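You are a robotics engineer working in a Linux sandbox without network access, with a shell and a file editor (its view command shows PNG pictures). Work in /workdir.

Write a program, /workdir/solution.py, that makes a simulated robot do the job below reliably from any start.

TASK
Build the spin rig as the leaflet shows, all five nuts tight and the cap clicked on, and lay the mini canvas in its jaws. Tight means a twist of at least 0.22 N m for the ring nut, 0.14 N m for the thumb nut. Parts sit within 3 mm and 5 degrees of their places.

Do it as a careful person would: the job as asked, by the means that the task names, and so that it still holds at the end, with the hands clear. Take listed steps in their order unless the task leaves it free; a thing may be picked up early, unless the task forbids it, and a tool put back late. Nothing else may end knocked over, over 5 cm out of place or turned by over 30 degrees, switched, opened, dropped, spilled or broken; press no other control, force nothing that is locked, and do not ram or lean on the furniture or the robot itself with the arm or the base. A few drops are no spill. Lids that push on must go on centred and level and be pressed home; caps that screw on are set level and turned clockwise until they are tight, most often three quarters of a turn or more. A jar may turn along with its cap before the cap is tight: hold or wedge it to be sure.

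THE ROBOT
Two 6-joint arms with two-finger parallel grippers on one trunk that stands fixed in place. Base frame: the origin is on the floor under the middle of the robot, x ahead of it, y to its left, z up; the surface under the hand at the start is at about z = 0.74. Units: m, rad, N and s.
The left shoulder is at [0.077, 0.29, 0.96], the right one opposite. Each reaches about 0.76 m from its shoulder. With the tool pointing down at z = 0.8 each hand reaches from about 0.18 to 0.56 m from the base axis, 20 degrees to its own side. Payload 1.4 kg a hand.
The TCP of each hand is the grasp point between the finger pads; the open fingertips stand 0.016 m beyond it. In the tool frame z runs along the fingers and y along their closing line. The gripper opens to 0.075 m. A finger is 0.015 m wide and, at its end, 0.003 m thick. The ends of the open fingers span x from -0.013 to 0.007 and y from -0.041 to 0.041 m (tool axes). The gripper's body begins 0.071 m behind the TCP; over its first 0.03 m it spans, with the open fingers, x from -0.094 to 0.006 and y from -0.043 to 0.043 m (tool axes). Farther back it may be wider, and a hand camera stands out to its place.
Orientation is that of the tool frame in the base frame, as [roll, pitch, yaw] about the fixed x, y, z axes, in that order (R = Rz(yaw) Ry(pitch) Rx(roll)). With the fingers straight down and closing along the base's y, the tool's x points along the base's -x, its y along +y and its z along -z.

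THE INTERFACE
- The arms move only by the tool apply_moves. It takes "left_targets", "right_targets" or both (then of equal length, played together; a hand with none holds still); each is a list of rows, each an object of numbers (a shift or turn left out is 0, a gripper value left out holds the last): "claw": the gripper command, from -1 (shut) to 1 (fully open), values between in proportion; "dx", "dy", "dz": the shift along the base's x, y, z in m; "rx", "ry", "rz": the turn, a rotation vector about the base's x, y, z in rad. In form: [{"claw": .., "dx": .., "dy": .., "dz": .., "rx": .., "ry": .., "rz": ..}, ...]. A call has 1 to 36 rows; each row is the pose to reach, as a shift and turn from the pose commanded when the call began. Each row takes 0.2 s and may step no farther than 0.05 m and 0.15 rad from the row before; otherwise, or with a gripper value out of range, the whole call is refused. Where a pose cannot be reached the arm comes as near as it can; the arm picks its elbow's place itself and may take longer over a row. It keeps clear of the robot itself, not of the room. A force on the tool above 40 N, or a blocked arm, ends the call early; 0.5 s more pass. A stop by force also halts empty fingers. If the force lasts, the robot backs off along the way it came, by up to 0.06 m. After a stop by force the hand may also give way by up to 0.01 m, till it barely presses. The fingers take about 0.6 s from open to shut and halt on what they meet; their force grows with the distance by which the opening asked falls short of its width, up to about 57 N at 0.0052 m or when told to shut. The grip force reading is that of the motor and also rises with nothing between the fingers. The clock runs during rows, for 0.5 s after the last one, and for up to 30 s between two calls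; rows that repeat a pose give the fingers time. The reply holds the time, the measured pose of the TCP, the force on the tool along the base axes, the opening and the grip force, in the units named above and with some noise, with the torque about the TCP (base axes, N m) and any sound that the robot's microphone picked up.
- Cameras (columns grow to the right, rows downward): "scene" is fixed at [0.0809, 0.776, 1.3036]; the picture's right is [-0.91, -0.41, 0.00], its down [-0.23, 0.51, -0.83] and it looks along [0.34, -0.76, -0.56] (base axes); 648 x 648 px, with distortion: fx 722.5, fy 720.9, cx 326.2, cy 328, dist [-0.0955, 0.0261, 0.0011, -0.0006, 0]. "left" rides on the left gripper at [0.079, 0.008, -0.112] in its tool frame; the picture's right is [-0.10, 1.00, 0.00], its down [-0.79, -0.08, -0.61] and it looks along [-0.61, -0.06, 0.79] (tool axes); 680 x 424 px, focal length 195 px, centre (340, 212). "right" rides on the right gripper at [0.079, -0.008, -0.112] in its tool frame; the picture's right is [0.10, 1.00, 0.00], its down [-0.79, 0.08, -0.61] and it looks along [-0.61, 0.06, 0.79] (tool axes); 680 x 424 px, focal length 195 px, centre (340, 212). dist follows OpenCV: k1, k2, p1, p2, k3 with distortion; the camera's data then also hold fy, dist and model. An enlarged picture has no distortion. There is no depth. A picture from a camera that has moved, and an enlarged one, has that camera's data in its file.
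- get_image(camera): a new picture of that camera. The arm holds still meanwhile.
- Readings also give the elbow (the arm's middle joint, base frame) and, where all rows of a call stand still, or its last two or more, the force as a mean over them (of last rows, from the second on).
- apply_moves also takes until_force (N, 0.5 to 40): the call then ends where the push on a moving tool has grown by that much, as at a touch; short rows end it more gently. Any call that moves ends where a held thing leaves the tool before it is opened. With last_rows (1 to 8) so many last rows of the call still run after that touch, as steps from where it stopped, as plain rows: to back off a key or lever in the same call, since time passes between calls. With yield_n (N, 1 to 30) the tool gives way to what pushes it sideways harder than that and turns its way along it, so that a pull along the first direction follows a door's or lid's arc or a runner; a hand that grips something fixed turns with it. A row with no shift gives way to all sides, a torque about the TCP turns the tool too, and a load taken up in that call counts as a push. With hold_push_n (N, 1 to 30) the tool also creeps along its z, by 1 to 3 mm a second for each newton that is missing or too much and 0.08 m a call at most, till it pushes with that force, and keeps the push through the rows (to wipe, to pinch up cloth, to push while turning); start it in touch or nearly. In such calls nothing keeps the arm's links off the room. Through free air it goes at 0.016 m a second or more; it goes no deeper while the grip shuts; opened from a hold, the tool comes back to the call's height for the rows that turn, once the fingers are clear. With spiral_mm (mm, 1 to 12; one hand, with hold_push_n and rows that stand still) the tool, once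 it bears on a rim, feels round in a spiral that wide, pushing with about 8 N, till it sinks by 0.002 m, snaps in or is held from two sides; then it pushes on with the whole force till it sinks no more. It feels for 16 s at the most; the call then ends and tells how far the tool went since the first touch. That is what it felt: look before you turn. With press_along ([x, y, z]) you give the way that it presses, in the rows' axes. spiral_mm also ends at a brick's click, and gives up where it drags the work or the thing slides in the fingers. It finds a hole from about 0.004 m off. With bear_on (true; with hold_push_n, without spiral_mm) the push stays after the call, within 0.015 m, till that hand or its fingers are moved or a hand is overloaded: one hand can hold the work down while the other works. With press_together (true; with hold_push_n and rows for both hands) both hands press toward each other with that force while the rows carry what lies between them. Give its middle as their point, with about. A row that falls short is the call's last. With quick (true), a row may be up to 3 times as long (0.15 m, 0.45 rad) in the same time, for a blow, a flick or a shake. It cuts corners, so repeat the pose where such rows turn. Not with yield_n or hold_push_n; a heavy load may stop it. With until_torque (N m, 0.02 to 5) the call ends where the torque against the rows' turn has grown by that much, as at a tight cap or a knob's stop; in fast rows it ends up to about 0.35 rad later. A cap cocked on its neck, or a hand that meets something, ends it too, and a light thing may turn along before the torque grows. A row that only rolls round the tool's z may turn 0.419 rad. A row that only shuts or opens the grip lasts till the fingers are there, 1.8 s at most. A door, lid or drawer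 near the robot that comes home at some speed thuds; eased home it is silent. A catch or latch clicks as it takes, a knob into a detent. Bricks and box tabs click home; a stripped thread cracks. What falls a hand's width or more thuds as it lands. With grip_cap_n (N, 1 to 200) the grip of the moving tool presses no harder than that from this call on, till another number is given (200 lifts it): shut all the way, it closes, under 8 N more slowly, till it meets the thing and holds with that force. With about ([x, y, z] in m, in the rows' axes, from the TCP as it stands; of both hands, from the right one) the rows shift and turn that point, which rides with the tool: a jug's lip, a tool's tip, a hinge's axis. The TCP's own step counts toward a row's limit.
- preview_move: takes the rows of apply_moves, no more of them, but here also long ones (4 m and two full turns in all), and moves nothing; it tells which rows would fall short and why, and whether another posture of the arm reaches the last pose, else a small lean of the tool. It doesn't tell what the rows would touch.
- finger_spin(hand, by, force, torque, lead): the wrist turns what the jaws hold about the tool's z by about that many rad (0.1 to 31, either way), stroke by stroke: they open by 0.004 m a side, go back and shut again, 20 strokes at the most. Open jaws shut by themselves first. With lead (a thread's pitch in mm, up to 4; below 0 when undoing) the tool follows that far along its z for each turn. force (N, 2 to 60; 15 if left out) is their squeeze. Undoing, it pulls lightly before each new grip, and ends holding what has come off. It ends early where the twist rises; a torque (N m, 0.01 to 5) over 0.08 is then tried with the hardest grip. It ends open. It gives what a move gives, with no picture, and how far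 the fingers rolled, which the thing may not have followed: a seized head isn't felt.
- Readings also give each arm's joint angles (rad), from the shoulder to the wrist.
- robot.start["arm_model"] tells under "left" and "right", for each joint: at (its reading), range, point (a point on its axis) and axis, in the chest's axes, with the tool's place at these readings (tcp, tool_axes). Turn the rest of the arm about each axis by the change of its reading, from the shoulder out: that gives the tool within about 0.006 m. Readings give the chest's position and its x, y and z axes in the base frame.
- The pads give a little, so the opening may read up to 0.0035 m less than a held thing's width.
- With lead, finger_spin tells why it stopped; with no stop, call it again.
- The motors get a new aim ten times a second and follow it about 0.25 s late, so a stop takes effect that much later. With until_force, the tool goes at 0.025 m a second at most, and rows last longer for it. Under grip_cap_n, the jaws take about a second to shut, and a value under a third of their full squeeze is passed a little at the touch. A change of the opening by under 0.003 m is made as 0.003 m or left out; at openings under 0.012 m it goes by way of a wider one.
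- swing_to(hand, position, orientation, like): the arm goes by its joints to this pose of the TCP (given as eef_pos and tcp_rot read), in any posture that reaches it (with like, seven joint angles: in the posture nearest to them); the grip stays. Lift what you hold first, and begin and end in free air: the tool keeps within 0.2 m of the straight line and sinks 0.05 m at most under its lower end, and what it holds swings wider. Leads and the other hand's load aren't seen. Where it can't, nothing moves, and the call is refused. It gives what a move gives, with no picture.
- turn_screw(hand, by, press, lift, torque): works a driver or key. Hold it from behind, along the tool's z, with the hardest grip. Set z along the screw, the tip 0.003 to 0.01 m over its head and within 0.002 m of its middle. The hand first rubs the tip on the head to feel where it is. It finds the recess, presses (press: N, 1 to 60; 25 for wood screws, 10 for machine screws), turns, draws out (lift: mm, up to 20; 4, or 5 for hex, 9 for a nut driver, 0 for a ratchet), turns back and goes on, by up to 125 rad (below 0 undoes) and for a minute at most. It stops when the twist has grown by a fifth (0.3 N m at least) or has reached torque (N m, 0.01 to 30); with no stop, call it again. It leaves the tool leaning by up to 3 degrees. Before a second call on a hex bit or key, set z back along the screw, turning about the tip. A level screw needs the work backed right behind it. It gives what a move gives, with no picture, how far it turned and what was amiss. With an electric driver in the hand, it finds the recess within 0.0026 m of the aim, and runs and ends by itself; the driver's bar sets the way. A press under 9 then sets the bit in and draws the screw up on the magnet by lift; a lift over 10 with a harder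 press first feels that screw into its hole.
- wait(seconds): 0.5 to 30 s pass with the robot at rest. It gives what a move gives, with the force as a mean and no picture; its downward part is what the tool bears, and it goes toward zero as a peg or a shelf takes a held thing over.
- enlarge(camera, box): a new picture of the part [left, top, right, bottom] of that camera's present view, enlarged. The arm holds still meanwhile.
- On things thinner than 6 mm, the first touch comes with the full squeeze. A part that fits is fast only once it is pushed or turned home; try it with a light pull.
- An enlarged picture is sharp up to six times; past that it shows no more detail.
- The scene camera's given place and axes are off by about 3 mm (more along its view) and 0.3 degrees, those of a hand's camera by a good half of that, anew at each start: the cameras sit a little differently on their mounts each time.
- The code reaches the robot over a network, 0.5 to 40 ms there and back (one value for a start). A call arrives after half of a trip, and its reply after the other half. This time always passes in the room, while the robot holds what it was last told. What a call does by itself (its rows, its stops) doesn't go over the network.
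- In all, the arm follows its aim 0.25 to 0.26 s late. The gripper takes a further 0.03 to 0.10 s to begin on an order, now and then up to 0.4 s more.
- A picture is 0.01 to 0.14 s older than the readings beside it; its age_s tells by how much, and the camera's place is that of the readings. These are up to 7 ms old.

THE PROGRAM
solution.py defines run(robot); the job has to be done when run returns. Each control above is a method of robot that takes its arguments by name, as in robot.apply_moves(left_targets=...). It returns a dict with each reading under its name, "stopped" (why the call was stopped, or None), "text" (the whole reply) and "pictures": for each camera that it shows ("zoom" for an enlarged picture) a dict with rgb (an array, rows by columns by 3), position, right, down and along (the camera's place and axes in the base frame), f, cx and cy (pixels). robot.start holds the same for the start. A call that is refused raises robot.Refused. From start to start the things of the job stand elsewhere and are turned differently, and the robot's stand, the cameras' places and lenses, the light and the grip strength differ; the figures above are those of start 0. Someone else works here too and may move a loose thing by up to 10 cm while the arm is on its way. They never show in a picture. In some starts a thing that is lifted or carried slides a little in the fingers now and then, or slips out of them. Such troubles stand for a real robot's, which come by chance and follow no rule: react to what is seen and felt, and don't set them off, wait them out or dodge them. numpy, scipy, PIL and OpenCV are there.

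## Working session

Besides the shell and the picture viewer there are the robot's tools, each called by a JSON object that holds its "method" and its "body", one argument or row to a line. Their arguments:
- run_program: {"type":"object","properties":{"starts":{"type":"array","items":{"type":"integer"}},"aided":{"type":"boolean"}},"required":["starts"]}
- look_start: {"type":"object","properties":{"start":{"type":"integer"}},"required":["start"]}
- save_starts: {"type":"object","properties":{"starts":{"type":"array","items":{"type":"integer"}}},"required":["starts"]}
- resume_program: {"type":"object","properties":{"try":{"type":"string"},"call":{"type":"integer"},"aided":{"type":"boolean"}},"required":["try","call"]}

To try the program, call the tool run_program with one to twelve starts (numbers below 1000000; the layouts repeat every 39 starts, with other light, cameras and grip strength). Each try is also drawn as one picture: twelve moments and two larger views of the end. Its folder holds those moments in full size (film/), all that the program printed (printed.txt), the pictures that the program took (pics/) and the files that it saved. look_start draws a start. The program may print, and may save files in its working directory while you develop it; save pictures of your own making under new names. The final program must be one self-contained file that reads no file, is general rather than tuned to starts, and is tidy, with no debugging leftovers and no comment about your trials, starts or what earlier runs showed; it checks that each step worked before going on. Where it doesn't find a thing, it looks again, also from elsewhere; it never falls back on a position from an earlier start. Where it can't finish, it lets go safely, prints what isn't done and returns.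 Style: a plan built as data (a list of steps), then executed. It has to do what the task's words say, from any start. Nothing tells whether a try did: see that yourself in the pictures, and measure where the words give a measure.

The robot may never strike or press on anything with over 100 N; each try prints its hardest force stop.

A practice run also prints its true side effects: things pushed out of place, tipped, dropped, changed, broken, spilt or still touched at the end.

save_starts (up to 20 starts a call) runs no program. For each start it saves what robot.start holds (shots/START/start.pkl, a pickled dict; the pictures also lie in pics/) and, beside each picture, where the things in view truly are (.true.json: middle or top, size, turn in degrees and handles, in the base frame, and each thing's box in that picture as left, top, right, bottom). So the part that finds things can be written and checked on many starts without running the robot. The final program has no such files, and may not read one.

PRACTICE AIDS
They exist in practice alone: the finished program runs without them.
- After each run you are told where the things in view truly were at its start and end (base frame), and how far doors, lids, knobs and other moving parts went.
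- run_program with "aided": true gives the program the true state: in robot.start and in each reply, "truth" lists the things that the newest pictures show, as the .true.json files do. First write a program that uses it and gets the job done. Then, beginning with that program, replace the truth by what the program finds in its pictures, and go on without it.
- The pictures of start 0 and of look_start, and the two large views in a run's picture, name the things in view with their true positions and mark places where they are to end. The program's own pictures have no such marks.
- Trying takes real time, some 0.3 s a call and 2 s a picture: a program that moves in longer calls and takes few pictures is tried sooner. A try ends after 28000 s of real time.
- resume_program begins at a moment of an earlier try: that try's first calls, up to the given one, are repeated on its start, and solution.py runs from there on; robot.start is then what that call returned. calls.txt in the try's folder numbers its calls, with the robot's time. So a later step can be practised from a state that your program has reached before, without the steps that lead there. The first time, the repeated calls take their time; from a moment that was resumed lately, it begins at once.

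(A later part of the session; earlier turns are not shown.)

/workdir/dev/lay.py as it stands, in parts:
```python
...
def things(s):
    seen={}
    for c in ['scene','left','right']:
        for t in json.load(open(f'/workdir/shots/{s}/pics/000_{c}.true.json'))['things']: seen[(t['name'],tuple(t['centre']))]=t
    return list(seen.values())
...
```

```bash
cd /workdir; cat src/g_parts.py src/h_world.py src/i_find.py; cat dev/lib.py dev/det.py dev/draw.py dev/lay.py; cat solution.py
```

```text
# ---------------------------------------------------------------- the kit

def ring_shape(outer, inner, height):
    return Shape().drum(outer, 0, height).circle(inner, height).circle(inner, 0)


def hub_shape():
    shape = Shape().drum(29, 0, 8).drum(10.6, 8, 38, rims='foot').drum(9, 38, 39.5, rims='top', sides=False).circle(7.2, 39.5)
    for x in (-23, 23):
        shape.drum(2.5, 8, 14, x, rims='foot')
    return shape


def bar_shape(notch_on_top):
    shape = Shape().box(-128, -15.4, -15, 15, 0, 10).box(15.4, 128, -15, 15, 0, 10)
    shape.box(-15.4, 15.4, -15, 15, *((0, 5) if notch_on_top else (5, 10))).circle(11.2, 5 if notch_on_top else 10)
    for sign in (-1, 1):
        shape.drum(3, 10, 26, sign * 113, rims='foot').circle(2, 27, sign * 113)
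        shape.drum(2.5, 10, 14, sign * 92, rims='foot').circle(1.4, 15, sign * 92)
        if notch_on_top:
            shape.circle(3.1, 10, sign * 23)
    return shape


def jaw_shape():
    shape = Shape().box(-31.5, -10, -11, 11, 0, 28).box(-10, 31.5, -11, 11, 0, 5.5)
    return shape.prism([(-17, 28), (-10, 28), (-10, 40), (-13.5, 40), (-17, 36)], -11, 11).circle(2.9, 5.5, -0.7).circle(3.55, 5.5, 20.2)


def board_shape():
    shape = Shape().box(-107.5, 107.5, -29, 29, 0, 4)
    for x in (-79.5, -26.5, 26.5, 79.5):
        shape.box(x - 3, x + 3, -23, 23, 4, 12)
    return shape


def stand_shape():
    shape = Shape().prism([(0, 0), (3, 0), (153, 259), (150, 260)], -210, 210)
    return shape.hull([(x, y, z) for x, z in ((3, 0), (170, 0), (150, 255)) for y in (-205, 205)])


Kind = namedtuple('Kind', 'name count shape colour period')
BASE = Kind('base', 1, Shape().drum(80, 0, 10).drum(18, 10, 29).circle(17, 30).drum(4, 30, 86)
            .drum(2.8, 86, 91, rims='top').circle(1.9, 92), 'grey', 0)
WASHER = Kind('bearing washer', 2, ring_shape(16, 4.4, 5), 'grey', 0)
CAGE = Kind('ball cage', 1, ring_shape(16, 4.4, 6), 'yellow', 0)
BUSH = Kind('bush', 1, ring_shape(7, 4.15, 38), 'bronze', 0)
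SLEEVE = Kind('splash sleeve', 1, ring_shape(23, 18.5, 34), 'white', 0)
HUB = Kind('hub', 1, hub_shape(), 'black', np.pi)
LOWER_BAR = Kind('lower bar', 1, bar_shape(True), 'blue', np.pi)
UPPER_BAR = Kind('upper bar', 1, bar_shape(False), 'yellow', np.pi)
WIDE_WASHER = Kind('wide washer', 1, ring_shape(20, 11, 4), 'grey', 0)
RING_NUT = Kind('ring nut', 1, ring_shape(18, 10.8, 12), 'red', 0)
CAP = Kind('cap', 1, Shape().drum(9, 0, 10), 'black', 0)
JAW = Kind('jaw', 4, jaw_shape(), 'grey', 2 * np.pi)
THUMB_NUT = Kind('thumb nut', 4, ring_shape(9.3, 3.25, 12), 'yellow', 0)
CANVAS = Kind('canvas', 1, Shape().box(-75, 75, -75, 75, 0, 16), 'white', np.pi / 2)
BOARD = Kind('washer board', 1, board_shape(), 'wood', np.pi)
STAND = Kind('leaflet stand', 1, stand_shape(), 'grey', 2 * np.pi)
TABLE = Kind('table', 1, Shape().box(-325, 325, -430, 430, -25, 0), 'wood', np.pi)
RISER = Kind('riser', 1, Shape().drum(45, 0, 47), 'wood', 0)
KIT = (BASE, WASHER, CAGE, BUSH, SLEEVE, HUB, LOWER_BAR, UPPER_BAR, WIDE_WASHER, RING_NUT, CAP, JAW, THUMB_NUT, CANVAS)
FURNITURE = (TABLE, STAND, BOARD, RISER)
# ---------------------------------------------------------------- the scene as it is known

ROUNDS = ((1, 4), (1, 3), (0, 3), (0, 2), (0, 2))
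Sighting = namedtuple('Sighting', 'terms slopes cov fit support count')


class Thing(Body):
    def __init__(self, belief, kind):
        super().__init__(belief, kind.shape, None, np.eye(4), np.zeros(6))
        self.kind, self.known, self.fitted = kind, False, False

    def middle(self):
        return carry(self.frame(), self.shape.ball[0])


class World:
    """Both arms and all things, and the means to check them against pictures."""

    def __init__(self, robot):
        self.robot, self.belief, self.rng = robot, Belief(), np.random.default_rng(0)
        self.arms = [Arm(robot, side, self.belief) for side in SHOULDERS]
        self.things = [Thing(self.belief, kind) for kind in KIT + FURNITURE for _ in range(kind.count)]

    def all(self, kind):
        return [thing for thing in self.things if thing.kind is kind]

    def one(self, kind):
        return self.all(kind)[0]

    def other(self, arm):
        return self.arms[1 - self.arms.index(arm)]

    def robot_solids(self, arm):
        """The shapes of an arm but for its camera, with their poses."""
        frames, tool = link_frames(arm.side, arm.joints()), arm.frame()
        solids = [(shape, frames[link]) for link, shape in ARM_LINKS.items()] + [(PALM, tool)]
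        return solids + [(shapes[sign], finger.frame()) for sign, finger in arm.fingers.items()
                         for shapes in (FINGERS, FINGER_ROOTS)]

    def blockers(self, arm, but=()):
        """All that may hide something from this arm's camera, but for the bodies named."""
        other, back = self.other(arm), inverse(arm.camera.frame())
        own = [body.shape for body in but if body.parent is arm]
        solids = [(shape, frame, 1.0 * MM) for shape, frame in self.robot_solids(arm)[2:] if shape not in own]
        solids += [(shape, frame, 6 * MM) for shape, frame in self.robot_solids(other) + [(CAMERA_STALK, other.frame()), (PLATFORM, np.eye(4))]]
        solids += [(thing.shape, thing.frame(), -0.2 * MM if thing.kind in (BOARD, RISER, BASE) else 0.3 * MM)
                   for thing in self.things if thing.known and thing not in but and thing.kind is not TABLE]
        return [(shape, back @ frame, margin) for shape, frame, margin in solids]

    def sight(self, arm, views, bodies, rounds=ROUNDS, draws=700):
        """Fits bodies to pictures that this arm has just taken, without yet believing the outcome."""
        back, blockers = inverse(arm.camera.frame()), self.blockers(arm, bodies)
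        terms, slopes, owners = [], [], []
        for body in bodies:
            frame = back @ body.frame()
            near = [item for item in blockers if may_cover(body.shape, frame, *item[:2])]
            for view in views:
                terms.append(Term(view, body.shape, frame, near))
                slopes.append(self.belief.slopes(arm.camera, body))
                owners.append(body)
        slopes = np.vstack(slopes)
        floors = [np.diag(doubts(0.06, 0.06, 0.06, 0.06) ** 2) + np.outer(*[np.r_[term.frame[:3, 3], 0, 0, 0] * 0.0015] * 2) for term in terms]
        cov = slopes @ self.belief.cov @ slopes.T + np.kron(np.equal.outer(owners, owners), np.ones((6, 6))) * np.tile(np.vstack(floors), len(terms))
        start = None
        if draws:
            first = int(np.argmax([len(visible_edges(term)[0]) for term in terms]))
            own = slice(6 * first, 6 * first + 6)
            start = cov[:, own] @ np.linalg.solve(cov[own, own], search_edges(terms[first], cov[own, own], self.rng, draws))
        fit = fit_edges(terms, cov, rounds, start)
        return Sighting(terms, slopes, cov, fit, fit.support @ fit.counts / max(fit.counts.sum(), 1), fit.counts.sum())

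    def believe(self, sighting):
        fit = sighting.fit
        sound = fit.support > 0.3
        self.belief.absorb(sighting.slopes, sighting.cov, block_diag(*fit.information * sound[:, None, None]),
                           (fit.pull * sound[:, None]).ravel())
# ---------------------------------------------------------------- finding things anywhere on the table

WHOLE_TABLE = ((0.08, -0.66), (0.98, 0.72))
Guess = namedtuple('Guess', 'merit kind frame')


class Shot:
    """A picture with the pose of its camera and what stood in its way."""

    def __init__(self, view, camera, blockers):
        self.view, self.camera, self.blockers = view, camera, blockers

    @cached_property
    def open_sight(self):
        """For each pixel, whether it can show the table."""
        rows, columns = np.mgrid[2:self.view.height:4, 2:self.view.width:4]
        rays = self.view.rays(np.c_[columns.ravel(), rows.ravel()])
        depth = (self.camera[2, 3] - TABLE_Z) / np.maximum(-rays @ self.camera[2, :3], 0.1)
        free = unhidden(rays * 0.9 * depth[:, None], [item for item in self.blockers if item[0].ball[1] > 0.02])
        free = cv2.erode(free.reshape(rows.shape).astype(np.uint8), np.ones((3, 3), np.uint8), borderValue=0)
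        return cv2.resize(free.astype(np.float32), (self.view.width, self.view.height))


class Sweep:
    """Lays pictures onto level planes over the table and slides the outlines of shapes across the edges there."""

    def __init__(self, shots, cell, area=WHOLE_TABLE):
        self.shots, self.cell, self.corner = shots, cell, np.array(area[0])
        self.grid = np.stack(np.meshgrid(*[np.arange(a, b, cell) for a, b in zip(*area)], indexing='ij'), axis=-1)
        self.planes = {}

    def plane(self, height):
        """The edges at a height above the table, as the cosine and sine of twice their direction."""
        if height not in self.planes:
            total, weights = np.zeros(self.grid.shape, np.float32), np.full(self.grid.shape[:2], 0.1, np.float32)
            points = np.dstack([self.grid, np.full(self.grid.shape[:2], TABLE_Z + height)]).astype(np.float32)
            for shot in self.shots:
                back, rise = inverse(shot.camera).astype(np.float32), shot.camera[2, 3] - TABLE_Z - height
                seen = points @ back[:3, :3].T + back[:3, 3]
                view = shot.view.level(int(np.log2(max(self.cell * shot.view.focal / max(rise, 0.05), 1))))
                grain = seen[..., 2] / shot.view.focal * np.sqrt(np.sqrt(np.einsum('ijk,ijk->ij', seen, seen)) / max(rise, 0.01))
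                weight = sample(shot.open_sight, shot.view.project(seen)) * (seen[..., 2] > 0.03) / (1 + (grain / self.cell) ** 4)
                flat = sample(view.tone, view.project(seen))
                along_x, along_y = cv2.Sobel(flat, -1, 0, 1, scale=1 / 8), cv2.Sobel(flat, -1, 1, 0, scale=1 / 8)
                xx, yy, xy = (np.einsum('ijk,ijk->ij', a, b) for a, b in ((along_x, along_x), (along_y, along_y), (along_x, along_y)))
                share = weight / (xx + yy + 7.0 ** 2)
                total += np.dstack([(xx - yy) * share, 2 * xy * share])
                weights += weight
            self.planes[height] = total / weights[..., None]
        return self.planes[height]

    def response(self, shape, frame):
        """How well the level edges of a shape, standing so over the origin, are met at each place."""
        eye = carry(inverse(frame), (0, 0, 0.6))
        points, ways = shape.edges(eye, self.cell)
        keep = ~shape.hides(eye, points, -0.15 * MM) & (np.abs(ways @ frame[2, :3]) < 0.6)
        points, ways = carry(frame, points[keep]), ways[keep] @ frame[:3, :3].T
        double = 2 * np.arctan2(ways[:, 0], -ways[:, 1])
        heights = np.round(points[:, 2] / (2 * self.cell)) * 2 * self.cell
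        half = int(np.abs(points[:, :2]).max() / self.cell) + 1
        cells = np.round(points[:, :2] / self.cell).astype(int) + half
        total = np.zeros(self.grid.shape[:2], np.float32)
        for height in np.unique(heights):
            for channel, part in enumerate((np.cos(double), np.sin(double))):
                kernel = np.zeros((2 * half + 1,) * 2, np.float32)
                np.add.at(kernel, tuple(cells[heights == height].T), part[heights == height] / len(points))
                total += cv2.filter2D(self.plane(round(height, 4))[..., channel], -1, kernel, borderType=cv2.BORDER_CONSTANT)
        return total

    def guesses(self, kind, rest, count):
        """The likeliest places of a thing that lies on the table in this way."""
        radius = kind.shape.ball[1]
        span = 2 * np.pi if rest[2, 2] < 0.99 and rest[2, 2] > -0.99 else kind.period
        yaws = np.linspace(0, span, max(int(span * radius / (3.5 * self.cell)), 1), endpoint=False)
        best, best_yaw = np.full(self.grid.shape[:2], -1.0), np.zeros(self.grid.shape[:2])
        for yaw in yaws:
            response = self.response(kind.shape, upright(0, 0, 0, yaw) @ rest)
            best, best_yaw = np.maximum(best, response), np.where(response > best, yaw, best_yaw)
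        found = []
        for _ in range(count):
            cell = np.unravel_index(best.argmax(), best.shape)
            found.append(Guess(best[cell], kind, upright(*self.grid[cell], TABLE_Z, best_yaw[cell]) @ rest))
            best[np.linalg.norm(self.grid - self.grid[cell], axis=2) < min(0.8 * radius, 0.04)] = -1
        return [guess for guess in found if guess.merit > 0.06]


def tint(shots, shape, frame):
    """The colour of a thing against the table round it: its red, its blue and its brightness, as logarithms."""
    skin = shape.skin(max(shape.ball[1] / 12, 1.5 * MM))
    around = np.linspace(0, 2 * np.pi, 24)
    around = carry(frame, shape.ball[0]) * (1, 1, 0) + np.c_[np.cos(around), np.sin(around), 0 * around] * (shape.ball[1] + 0.015) + TABLE_Z * UP
    tints = []
    for shot in shots:
        back = inverse(shot.camera)
        colours = []
        for seen, own in ((carry(back @ frame, skin), -0.3 * MM), (carry(back, around), 0)):
            seen = seen[shot.view.holds(shot.view.project(seen)) & (seen[:, 2] > 0.03)]
            seen = seen[unhidden(seen, [(shape, back @ frame, own)] + shot.blockers)]
            if len(seen) > 5:
                logs = np.log(sample(shot.view.rgb, shot.view.project(seen)[None])[0] + 10.0)
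                colours.append(np.median(np.c_[logs[:, 0] - logs[:, 1], logs[:, 2] - logs[:, 1], logs[:, 1]], axis=0))
        if len(colours) == 2:
            tints.append(colours[0] - colours[1])
    return np.median(tints, axis=0) if tints else np.zeros(3)


def polish(shots, guess, sigma, rng):
    """Fits a guess to the pictures that show it best: its pose, the share of its edges that are met, and those pictures."""
    shape, sights = guess.kind.shape, []
    for shot in shots:
        frame = inverse(shot.camera) @ guess.frame
        if frame[2, 3] > 0.05 and (shape.ball[1] > 0.1 or shot.view.holds(shot.view.project(frame[:3, 3]))):
            term = Term(shot.view, shape, frame, [item for item in shot.blockers if may_cover(shape, frame, *item[:2])])
            sights.append((len(visible_edges(term)[0]), term, shot))
    sights = [sight for sight in sorted(sights, key=lambda sight: -sight[0])[:3] if sight[0] >= 14]
    if not sights:
        return guess.frame, 0.0, []
    _, terms, shots = zip(*sights)
    slopes = np.vstack([block_diag(shot.camera[:3, :3].T, shot.camera[:3, :3].T) for shot in shots])
    cov = slopes * sigma ** 2 @ slopes.T + np.diag(np.tile(doubts(0.9, 0.9, 0.15, 0.15) ** 2, len(terms)))
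    start = None
    if shape.ball[1] > 0.07 or sigma[3] > 5 * DEG:
        start = cov[:, :6] @ np.linalg.solve(cov[:6, :6], search_edges(terms[0], cov[:6, :6], rng, 400))
    fit = fit_edges(terms, cov, ((0, 4), (0, 3), (0, 2), (0, 2)), start)
    change = sigma ** 2 * (slopes.T @ np.linalg.solve(cov, fit.steps.ravel()))
    return nudged(guess.frame, change), fit.support @ fit.counts / max(fit.counts.sum(), 1), shots
import glob,os,pickle,json,sys,time
def load(upto='z'):
    g={}
    for f in sorted(glob.glob('/workdir/src/*.py')):
        if os.path.basename(f)[0]<=upto: exec(compile(open(f).read(),f,'exec'),g)
    return g
def loadpic(path):
    import cv2
    c=json.load(open(path[:-4]+'.json'));c['rgb']=cv2.imread(path)[:,:,::-1].copy();return c
import sys; sys.path.insert(0,'/workdir/dev')
from lib import *
from draw import *
from lay import things
G=load('i');globals().update(G)
np.set_printoptions(suppress=True,linewidth=200,precision=2)
cv2.setNumThreads(1)
def fake(a,l):
    T=tool_frame(a.side,l['motors']);h=a.side
    a.read({h+'_tcp_rot':Rotation.from_matrix(T[:3,:3]).as_euler('xyz'),h+'_eef_pos':T[:3,3],h+'_opening':.075,h+'_ft_force':0,h+'_torque':0});a.last_way=l['way'];a.known=None
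def prep(s,verbose=True):
    class R: start=pickle.load(open(f'shots/{s}/start.pkl','rb'))
    w=World(R);log=pickle.load(open(f'runs/014_start{s}/log.pkl','rb'));base=w.one(BASE);keep=[];ims=[]
    for a in w.arms:
        k=1 if a.side=='left' else -1
        fake(a,dict(motors=solve_joints(a.side,hand_pose((.24,.46*k,.98),.5*k)),way=np.zeros(6)))
    for a in w.arms:
        L=[l for l in log if l['side']==a.side];k=1 if a.side=='left' else -1
        fake(a,L[-1]);sg=w.sight(a,[View(*L[-1]['views'][0])],list(a.fingers.values()),rounds=((2,6),(2,3),(1,3),(0,3),(0,2)),draws=0);w.believe(sg)
        o=[]
        for l in [L[i] for i in (2,0,3,1,4,5,6)]:
            fake(a,l);vs=[View(*v) for v in l['views']]
            if not base.known:
                sh=Shot(vs[0],a.camera.frame(),w.blockers(a));res=[]
                for g in Sweep([sh],.008).guesses(BASE,np.eye(4),3):
                    base.put(None,g.frame,doubts(10,.1,.03,0));sg=w.sight(a,vs[:1],[base],draws=1500);res.append((sg.support,g.merit,g.frame))
                print('first',[np.round(r[:2],2) for r in res]);base.put(None,max(res,key=lambda r:r[0])[2],doubts(10,.1,.03,0));base.known=True
            sg=w.sight(a,vs[:1],[base],draws=1500)
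            if sg.support>.5 and sg.count>40: w.believe(sg)
            o.append('%.2f/%d:%.1f'%(sg.support,sg.count,length(sg.fit.steps[0,:3])*1000));keep.append((a,l,vs[0],a.errors[WOBBLE].copy()))
        if verbose: print(a.side,'fing',sg.support.round(2),*o,a.errors[:6]*1000)
        fake(a,dict(motors=solve_joints(a.side,hand_pose((.24,.46*k,.98),.5*k)),way=np.zeros(6)))
    shots=[];base.known=False
    for a in w.arms:
        k=1 if a.side=='left' else -1
        for b,l,v,wob in keep:
            if b is a: fake(a,l);a.errors[WOBBLE]=0;a.known=None;shots.append(Shot(v,a.camera.frame(),w.blockers(a)))
        fake(a,dict(motors=solve_joints(a.side,hand_pose((.24,.46*k,.98),.5*k)),way=np.zeros(6)))
    print('base',base.frame()[:3,3]*1000,[t['centre'] for t in things(s) if 'base' in t['name']])
    return w,shots
def drawshot(sh,items):
    im=sh.view.rgb[:,:,::-1].copy()
    for shape,F in items:
        _,px,_=visible_edges(Term(sh.view,shape,inverse(sh.camera)@F,sh.blockers),3)
        for p in px: cv2.circle(im,tuple(np.round(p*16).astype(int)),10,(0,0,255),-1,cv2.LINE_AA,4)
    return im
if __name__=='__main__':
  for s in map(int,sys.argv[1:]):
    t0=time.time();w,shots=prep(s);print('t',time.time()-t0)
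    pickle.dump([((sh.view.rgb,sh.view.focal,sh.view.centre),sh.camera) for sh in shots],open(f'out/shots{s}.pkl','wb'))
    fine,coarse=Sweep(shots,.002),Sweep(shots,.006);items=[];TT=things(s)
    for kind in (TABLE,STAND,BOARD)+KIT:
        t0=time.time();big=kind.shape.ball[1]>.07
        z={CANVAS.name:.047,WASHER.name:.012,CAGE.name:.012,WIDE_WASHER.name:.012}.get(kind.name,0)
        gs=(coarse if big else fine).guesses(kind,pose((0,0,z)),kind.count+2);t1=time.time();o=[]
        for i,g in enumerate(gs):
            sig=doubts(3,2,15,0) if z==.012 else doubts(15 if kind in(TABLE,STAND) else 5,.2,.05,3 if big else 7)
            F,sup,ss=polish(shots,g,sig,w.rng);t=min(TT,key=lambda t:length(F[:2,3]-t['centre'][:2]));d=length(F[:2,3]-t['centre'][:2])
            o.append('%.2f/%.2f %s %s'%(g.merit,sup,'%s%.0f'%(t['name'].split()[-1],d*1000) if d<.02 else F[:2,3],tint(ss,kind.shape,F)))
            if i<kind.count: items.append((kind.shape,F))
        print(kind.name,'%.1f %.1f'%(t1-t0,time.time()-t1),' | '.join(o))
    mont([drawshot(shots[i],items) for i in (1,2,4,5,9,11)],3)
import cv2,numpy as np
def overlay(g,world,arm,view,bodies=None,sc=1,col=(0,0,255)):
    im=cv2.resize(view.rgb[:,:,::-1],None,fx=sc,fy=sc,interpolation=cv2.INTER_CUBIC).copy()
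    back=g['inverse'](arm.camera.frame())
    for b in bodies or [t for t in world.things if t.known]:
        _,px,_=g['visible_edges'](g['Term'](view,b.shape,back@b.frame(),world.blockers(arm,[b])),5/sc)
        for p in px: cv2.circle(im,tuple(np.round(((p+.5)*sc-.5)*16).astype(int)),13,col,-1,cv2.LINE_AA,4)
    return im
def mont(ims,n,name='/workdir/out/a.png',sc=1):
    h=max(i.shape[0] for i in ims);w=max(i.shape[1] for i in ims)
    ims=[cv2.copyMakeBorder(i,0,h-i.shape[0],0,w-i.shape[1],0) for i in ims]+[np.zeros((h,w,3),np.uint8)]*(-len(ims)%n)
    im=np.vstack([np.hstack(ims[i:i+n]) for i in range(0,len(ims),n)])
    cv2.imwrite(name,im if sc==1 else cv2.resize(im,None,fx=sc,fy=sc,interpolation=cv2.INTER_AREA))
import sys; sys.path.insert(0,'/workdir/dev')
from lib import *
globals().update(load('c'))
np.set_printoptions(suppress=True,linewidth=200,precision=5)
def things(s):
    seen={}
    for c in ['scene','left','right']:
        for t in json.load(open(f'/workdir/shots/{s}/pics/000_{c}.true.json'))['things']: seen[(t['name'],tuple(t['centre']))]=t
    return list(seen.values())
if __name__=='__main__':
  L=[]
  for s in range(20):
    st=pickle.load(open(f'shots/{s}/start.pkl','rb'))
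    for h in('left','right'):
        m=st['arm_model'][h];P=np.array(m['point']);A=np.array(m['axis']);q=np.array(m['at'])
        er=np.cross(A[1],[0,0,1]);f=lambda p:np.array([(p-P[0])@er,p[2]])
        u,w=f(P[3])-f(P[1]),f(P[4])-f(P[3]);W=P[6]+A[6]*((P[5]-P[6])@A[6]);R=np.array(m['tool_axes']).T;d=f(W)-f(P[4])
        L.append([f(P[1])[0],length(u),length(w),length(d),np.arctan2(*u)-q[1],np.arctan2(*w)-q[1]-q[3],wrap(np.arctan2(*d)-q[1]-q[3]-q[4]),(W-P[0])@A[1],*(R.T@(m['tcp']-W))])
    o=[]
    for t in things(s):
        d=[np.hypot(t['centre'][0]-.06,t['centre'][1]-y) for y in(.3,-.3)]
        if t['name']=='round rig base': o.insert(0,'base(%.2f,%.2f) %.2f/%.2f'%(*t['centre'][:2],*d))
        elif t['name']=='mini canvas': o.insert(1,'canvas(%.2f,%.2f,%d) %.2f'%(*t['centre'][:2],t['yaw']%90,d[0]))
        elif min(d)>.5 or min(d)<.17: o.append('%s %.2f'%(t['name'].split()[-1],min(d)))
    print(s,*o,sep='; ')
  print(np.mean(L,0),np.std(L,0))
import sys; sys.path.insert(0,'/workdir/dev')
from lib import *
globals().update(load('f'))
np.set_printoptions(suppress=True,linewidth=200,precision=1)
SURVEY=[((.30,.12,.98),-.5,0),((.33,.16,.93),-1.7,0),((.36,-.03,.93),.8,0),((.30,.30,.98),0,0),((.45,.28,.97),0,.1),((.56,.28,1.0),0,.5),((.42,.42,.97),-.9,.3)]
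def run(robot):
    b=Belief();arms=[Arm(robot,h,b) for h in('left','right')];log=[];t0=time.time()
    def go(a,T):
        q=a.joints_for(T);assert a.leeway(q)>.03,q
        q0=a.joints();n=int(max(np.abs(q-q0).max()/.11,length(T[:3,3]-a.frame()[:3,3])/.035))+2
        s=np.linspace(0,1,n+1)[1:];s=.6*s+.4*(1-np.cos(np.pi*s))/2
        ok=a.follow(q0+np.outer(s,q-q0))
    m={'left':1,'right':-1}
    park=lambda a:go(a,hand_pose((.24,.46*m[a.side],.98),.5*m[a.side]))
    for a in arms: park(a)
    for a in arms:
        k=m[a.side]
        for (x,y,z),h,t in SURVEY:
            go(a,hand_pose((x,y*k,z),h*k,t))
            vs=[a.picture(bx) for bx in (None,[0,0,272,170],[204,0,476,170],[408,0,680,170])]
            log.append(dict(side=a.side,motors=a.motors,way=a.last_way,views=[(v.rgb,v.focal,v.centre) for v in vs]))
        v=a.picture([270,160,410,247]);log.append(dict(side=a.side,motors=a.motors,way=a.last_way,views=[(v.rgb,v.focal,v.centre)]))
        park(a);print(a.lag*1000)
    pickle.dump(log,open('log.pkl','wb'));print(int(t0)%10000,int(time.time())%10000)
```

View /workdir/out/leaf.png

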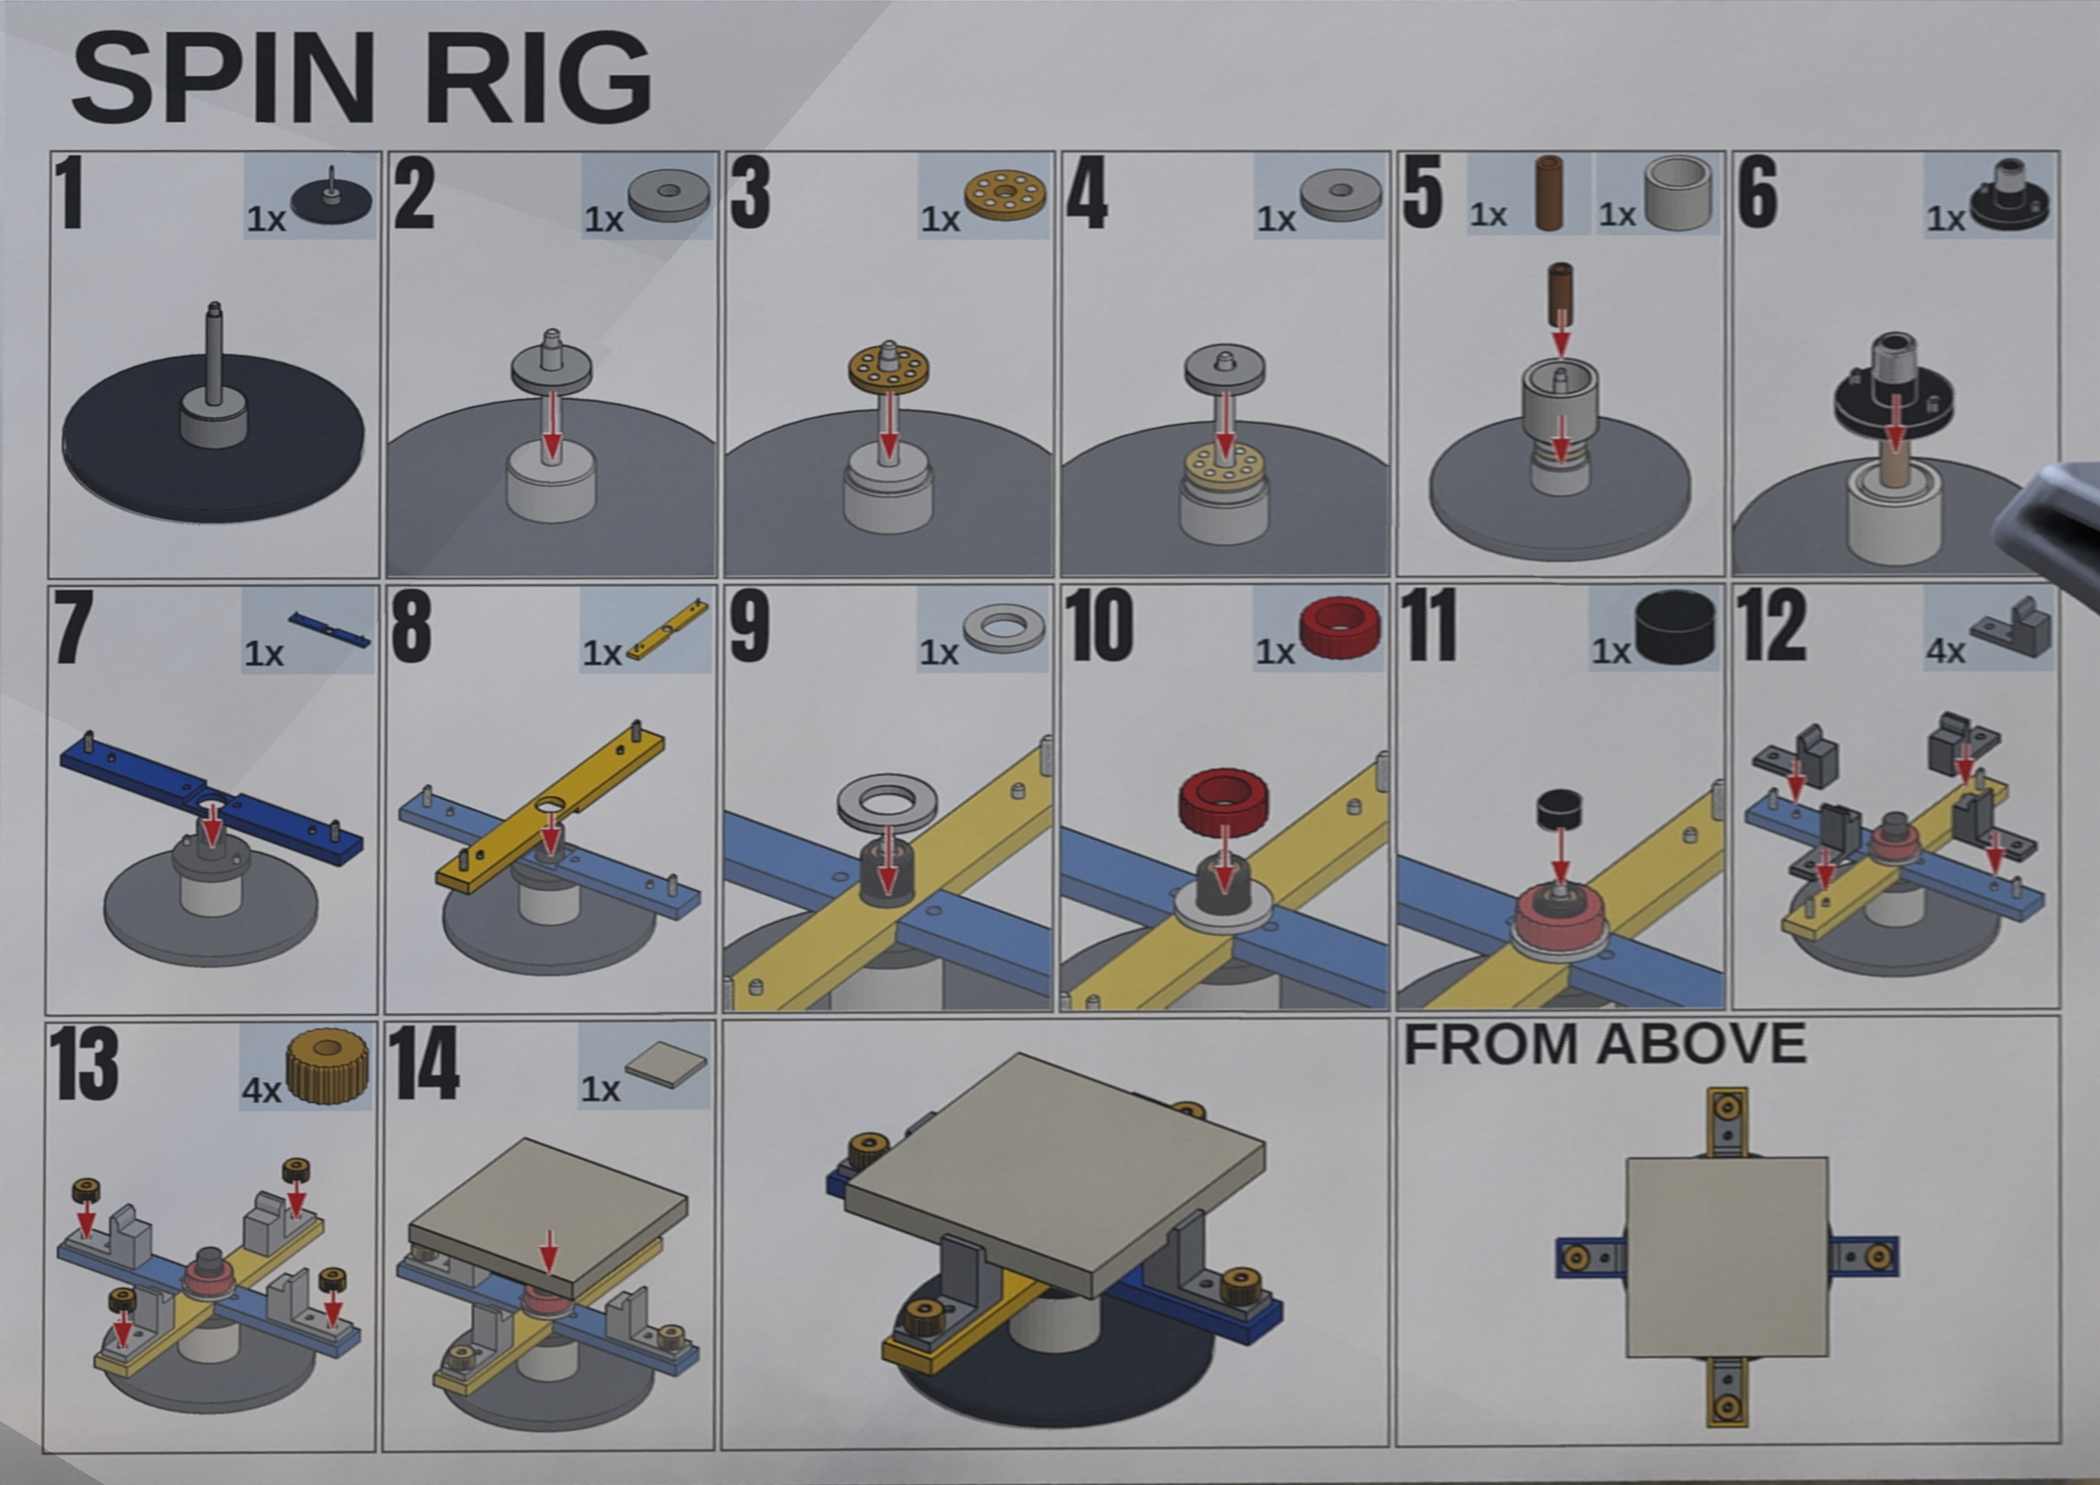

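View /workdir/start0/pics/000_scene.png

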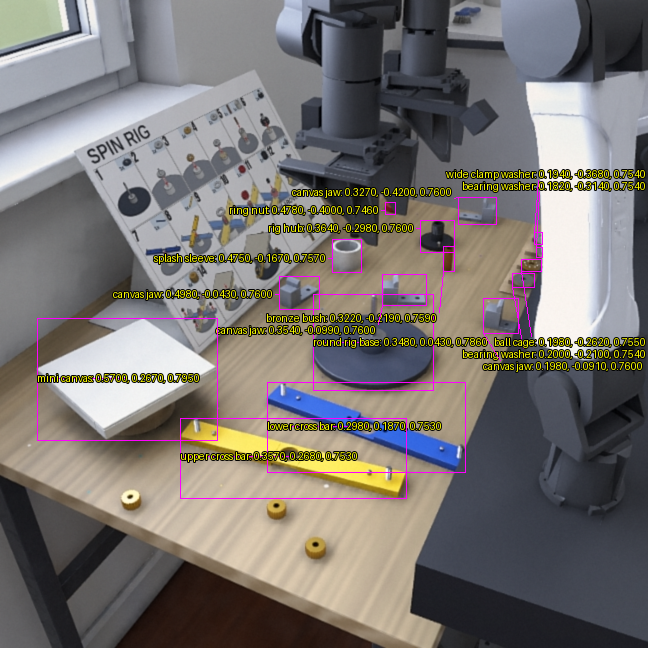

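```bash
cd /workdir; export OMP_NUM_THREADS=1 OPENBLAS_NUM_THREADS=1; python dev/lay.py | cut -c1-170; python - <<'E'
import sys; sys.path.insert(0,'dev')
from lay import things
for s in (0,9):
  for t in things(s): print(s,t['name'],t['centre'],t.get('size'),t.get('yaw'),{k:v for k,v in t.items() if k not in('name','centre','size','yaw','box')})
E
```

```text
0; base(0.35,0.04) 0.39/0.45; canvas(0.57,0.27,70) 0.51; washer 0.17; washer 0.12; cage 0.14; washer 0.15; jaw 0.51
1; base(0.33,0.18) 0.29/0.55; canvas(0.50,0.56,15) 0.51; sleeve 0.51; bush 0.53; jaw 0.51; jaw 0.55
2; base(0.44,0.12) 0.42/0.57; canvas(0.58,0.46,37) 0.55; jaw 0.59; jaw 0.61; jaw 0.52; nut 0.60
3; base(0.35,0.13) 0.34/0.52; canvas(0.39,0.50,27) 0.38; sleeve 0.53; jaw 0.54; jaw 0.51
4; base(0.41,-0.05) 0.50/0.43; canvas(0.61,0.29,21) 0.56; sleeve 0.59; bush 0.60; jaw 0.50; nut 0.58
5; base(0.45,-0.12) 0.58/0.43; canvas(0.62,0.22,6) 0.57; washer 0.14; cage 0.16; bush 0.50; washer 0.15
6; base(0.29,0.15) 0.27/0.51; canvas(0.48,0.52,48) 0.47; jaw 0.52; jaw 0.51
7; base(0.34,0.02) 0.40/0.43; canvas(0.60,0.29,50) 0.54; washer 0.15; cage 0.15; hub 0.50; washer 0.15
8; base(0.41,0.11) 0.40/0.54; canvas(0.61,0.45,79) 0.57; hub 0.54; jaw 0.57; nut 0.50
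9; base(0.39,-0.09) 0.51/0.40; canvas(0.76,0.14,16) 0.72; jaw 0.51
10; base(0.33,0.12) 0.32/0.50; canvas(0.57,0.44,29) 0.53; hub 0.51; jaw 0.52; jaw 0.53
11; base(0.43,0.13) 0.40/0.57; canvas(0.57,0.43,9) 0.53; bush 0.52; jaw 0.58; jaw 0.55; jaw 0.59; nut 0.70
12; base(0.39,0.05) 0.41/0.48; canvas(0.63,0.30,20) 0.57; sleeve 0.61; bush 0.52; jaw 0.55; jaw 0.57; jaw 0.54
13; base(0.37,0.09) 0.38/0.50; canvas(0.57,0.35,12) 0.51; bush 0.53; hub 0.53; jaw 0.52; jaw 0.58
14; base(0.48,0.04) 0.49/0.54; canvas(0.75,0.32,76) 0.69; sleeve 0.53; jaw 0.57; jaw 0.61
15; base(0.43,0.12) 0.41/0.56; canvas(0.66,0.42,25) 0.61; sleeve 0.51; jaw 0.53; jaw 0.60; jaw 0.52; nut 0.55
16; base(0.49,-0.13) 0.61/0.47; canvas(0.67,0.20,69) 0.61; jaw 0.60
17; base(0.44,0.04) 0.46/0.51; canvas(0.59,0.37,86) 0.54; bush 0.54; jaw 0.60
18; base(0.42,0.11) 0.41/0.54; canvas(0.59,0.41,6) 0.54; sleeve 0.55; hub 0.58; jaw 0.56; jaw 0.59
19; base(0.37,-0.05) 0.47/0.40; canvas(0.66,0.33,40) 0.60; bush 0.51; hub 0.54; jaw 0.60; jaw 0.58
[ 0.02     0.26401  0.25224  0.074    0.00001 -0.24013  0.00012  0.00001  0.04401 -0.       0.1663 ] [0.00003 0.00003 0.00003 0.00004 0.00015 0.00018 0.00067 0.00003 0.00
0 round rig base [0.348, 0.043, 0.786] [0.16, 0.16, 0.092] -86.0 {'tilt': 0, 'foot_top_z': [0.74, 0.832]}
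0 bearing washer [0.2, -0.21, 0.754] [0.032, 0.032, 0.005] 88.0 {'tilt': 0, 'foot_top_z': [0.752, 0.757]}
0 bearing washer [0.182, -0.314, 0.754] [0.032, 0.032, 0.005] 91.0 {'tilt': 0, 'foot_top_z': [0.752, 0.757]}
0 ball cage [0.198, -0.262, 0.755] [0.032, 0.032, 0.006] 88.0 {'tilt': 0, 'foot_top_z': [0.752, 0.758]}
0 splash sleeve [0.475, -0.167, 0.757] [0.046, 0.046, 0.034] -113.0 {'tilt': 0, 'foot_top_z': [0.74, 0.774]}
0 bronze bush [0.322, -0.219, 0.759] [0.014, 0.014, 0.038] -28.0 {'tilt': 0, 'foot_top_z': [0.74, 0.778]}
0 rig hub [0.364, -0.298, 0.76] [0.058, 0.058, 0.039] -64.0 {'tilt': 0, 'foot_top_z': [0.74, 0.779]}
0 lower cross bar [0.298, 0.187, 0.753] [0.256, 0.03, 0.027] -5.0 {'tilt': 0, 'foot_top_z': [0.74, 0.767]}
0 upper cross bar [0.357, 0.268, 0.753] [0.256, 0.03, 0.027] 5.0 {'tilt': 0, 'foot_top_z': [0.74, 0.767]}
0 wide clamp washer [0.194, -0.368, 0.754] [0.04, 0.04, 0.004] 88.0 {'tilt': 0, 'foot_top_z': [0.752, 0.756]}
0 canvas jaw [0.354, -0.099, 0.76] [0.063, 0.022, 0.04] -158.0 {'tilt': 0, 'foot_top_z': [0.74, 0.78]}
0 canvas jaw [0.198, -0.091, 0.76] [0.063, 0.022, 0.04] -177.0 {'tilt': 0, 'foot_top_z': [0.74, 0.78]}
0 canvas jaw [0.498, -0.043, 0.76] [0.063, 0.022, 0.04] -104.0 {'tilt': 0, 'foot_top_z': [0.74, 0.78]}
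0 canvas jaw [0.327, -0.42, 0.76] [0.063, 0.022, 0.04] 8.0 {'tilt': 0, 'foot_top_z': [0.74, 0.78]}
0 mini canvas [0.57, 0.267, 0.795] [0.15, 0.15, 0.016] -110.0 {'tilt': 0, 'foot_top_z': [0.787, 0.803]}
0 ring nut [0.478, -0.4, 0.746] [0.036, 0.036, 0.012] 48.0 {'tilt': 0, 'foot_top_z': [0.74, 0.752]}
9 round rig base [0.392, -0.085, 0.786] [0.16, 0.16, 0.092] -15.0 {'tilt': 0, 'foot_top_z': [0.74, 0.832]}
9 bearing washer [0.249, -0.238, 0.753] [0.032, 0.032, 0.005] 82.0 {'tilt': 23, 'foot_top_z': [0.743, 0.762]}
9 bearing washer [0.225, -0.351, 0.754] [0.032, 0.032, 0.005] 77.0 {'tilt': 0, 'foot_top_z': [0.752, 0.757]}
9 ball cage [0.239, -0.305, 0.754] [0.032, 0.032, 0.006] 83.0 {'tilt': 30, 'foot_top_z': [0.743, 0.766]}
9 splash sleeve [0.422, -0.263, 0.757] [0.046, 0.046, 0.034] 92.0 {'tilt': 0, 'foot_top_z': [0.74, 0.774]}
9 bronze bush [0.299, -0.328, 0.759] [0.014, 0.014, 0.038] 144.0 {'tilt': 0, 'foot_top_z': [0.74, 0.778]}
9 rig hub [0.38, -0.354, 0.76] [0.058, 0.058, 0.039] -102.0 {'tilt': 0, 'foot_top_z': [0.74, 0.779]}
9 lower cross bar [0.409, 0.11, 0.753] [0.256, 0.03, 0.027] -17.0 {'tilt': 0, 'foot_top_z': [0.74, 0.767]}
9 upper cross bar [0.433, 0.195, 0.753] [0.256, 0.03, 0.027] -25.0 {'tilt': 0, 'foot_top_z': [0.74, 0.767]}
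9 wide clamp washer [0.213, -0.402, 0.754] [0.04, 0.04, 0.004] 77.0 {'tilt': 0, 'foot_top_z': [0.752, 0.756]}
9 canvas jaw [0.515, -0.314, 0.76] [0.063, 0.022, 0.04] 139.0 {'tilt': 0, 'foot_top_z': [0.74, 0.78]}
9 canvas jaw [0.554, -0.439, 0.76] [0.063, 0.022, 0.04] -72.0 {'tilt': 0, 'foot_top_z': [0.74, 0.78]}
9 canvas jaw [0.538, -0.203, 0.76] [0.063, 0.022, 0.04] -61.0 {'tilt': 0, 'foot_top_z': [0.74, 0.78]}
9 canvas jaw [0.445, -0.455, 0.76] [0.063, 0.022, 0.04] 72.0 {'tilt': 0, 'foot_top_z': [0.74, 0.78]}
9 mini canvas [0.758, 0.14, 0.795] [0.15, 0.15, 0.016] -74.0 {'tilt': 0, 'foot_top_z': [0.787, 0.803]}
9 ring nut [0.347, -0.231, 0.746] [0.036, 0.036, 0.012] 124.0 {'tilt': 0, 'foot_top_z': [0.74, 0.752]}
```

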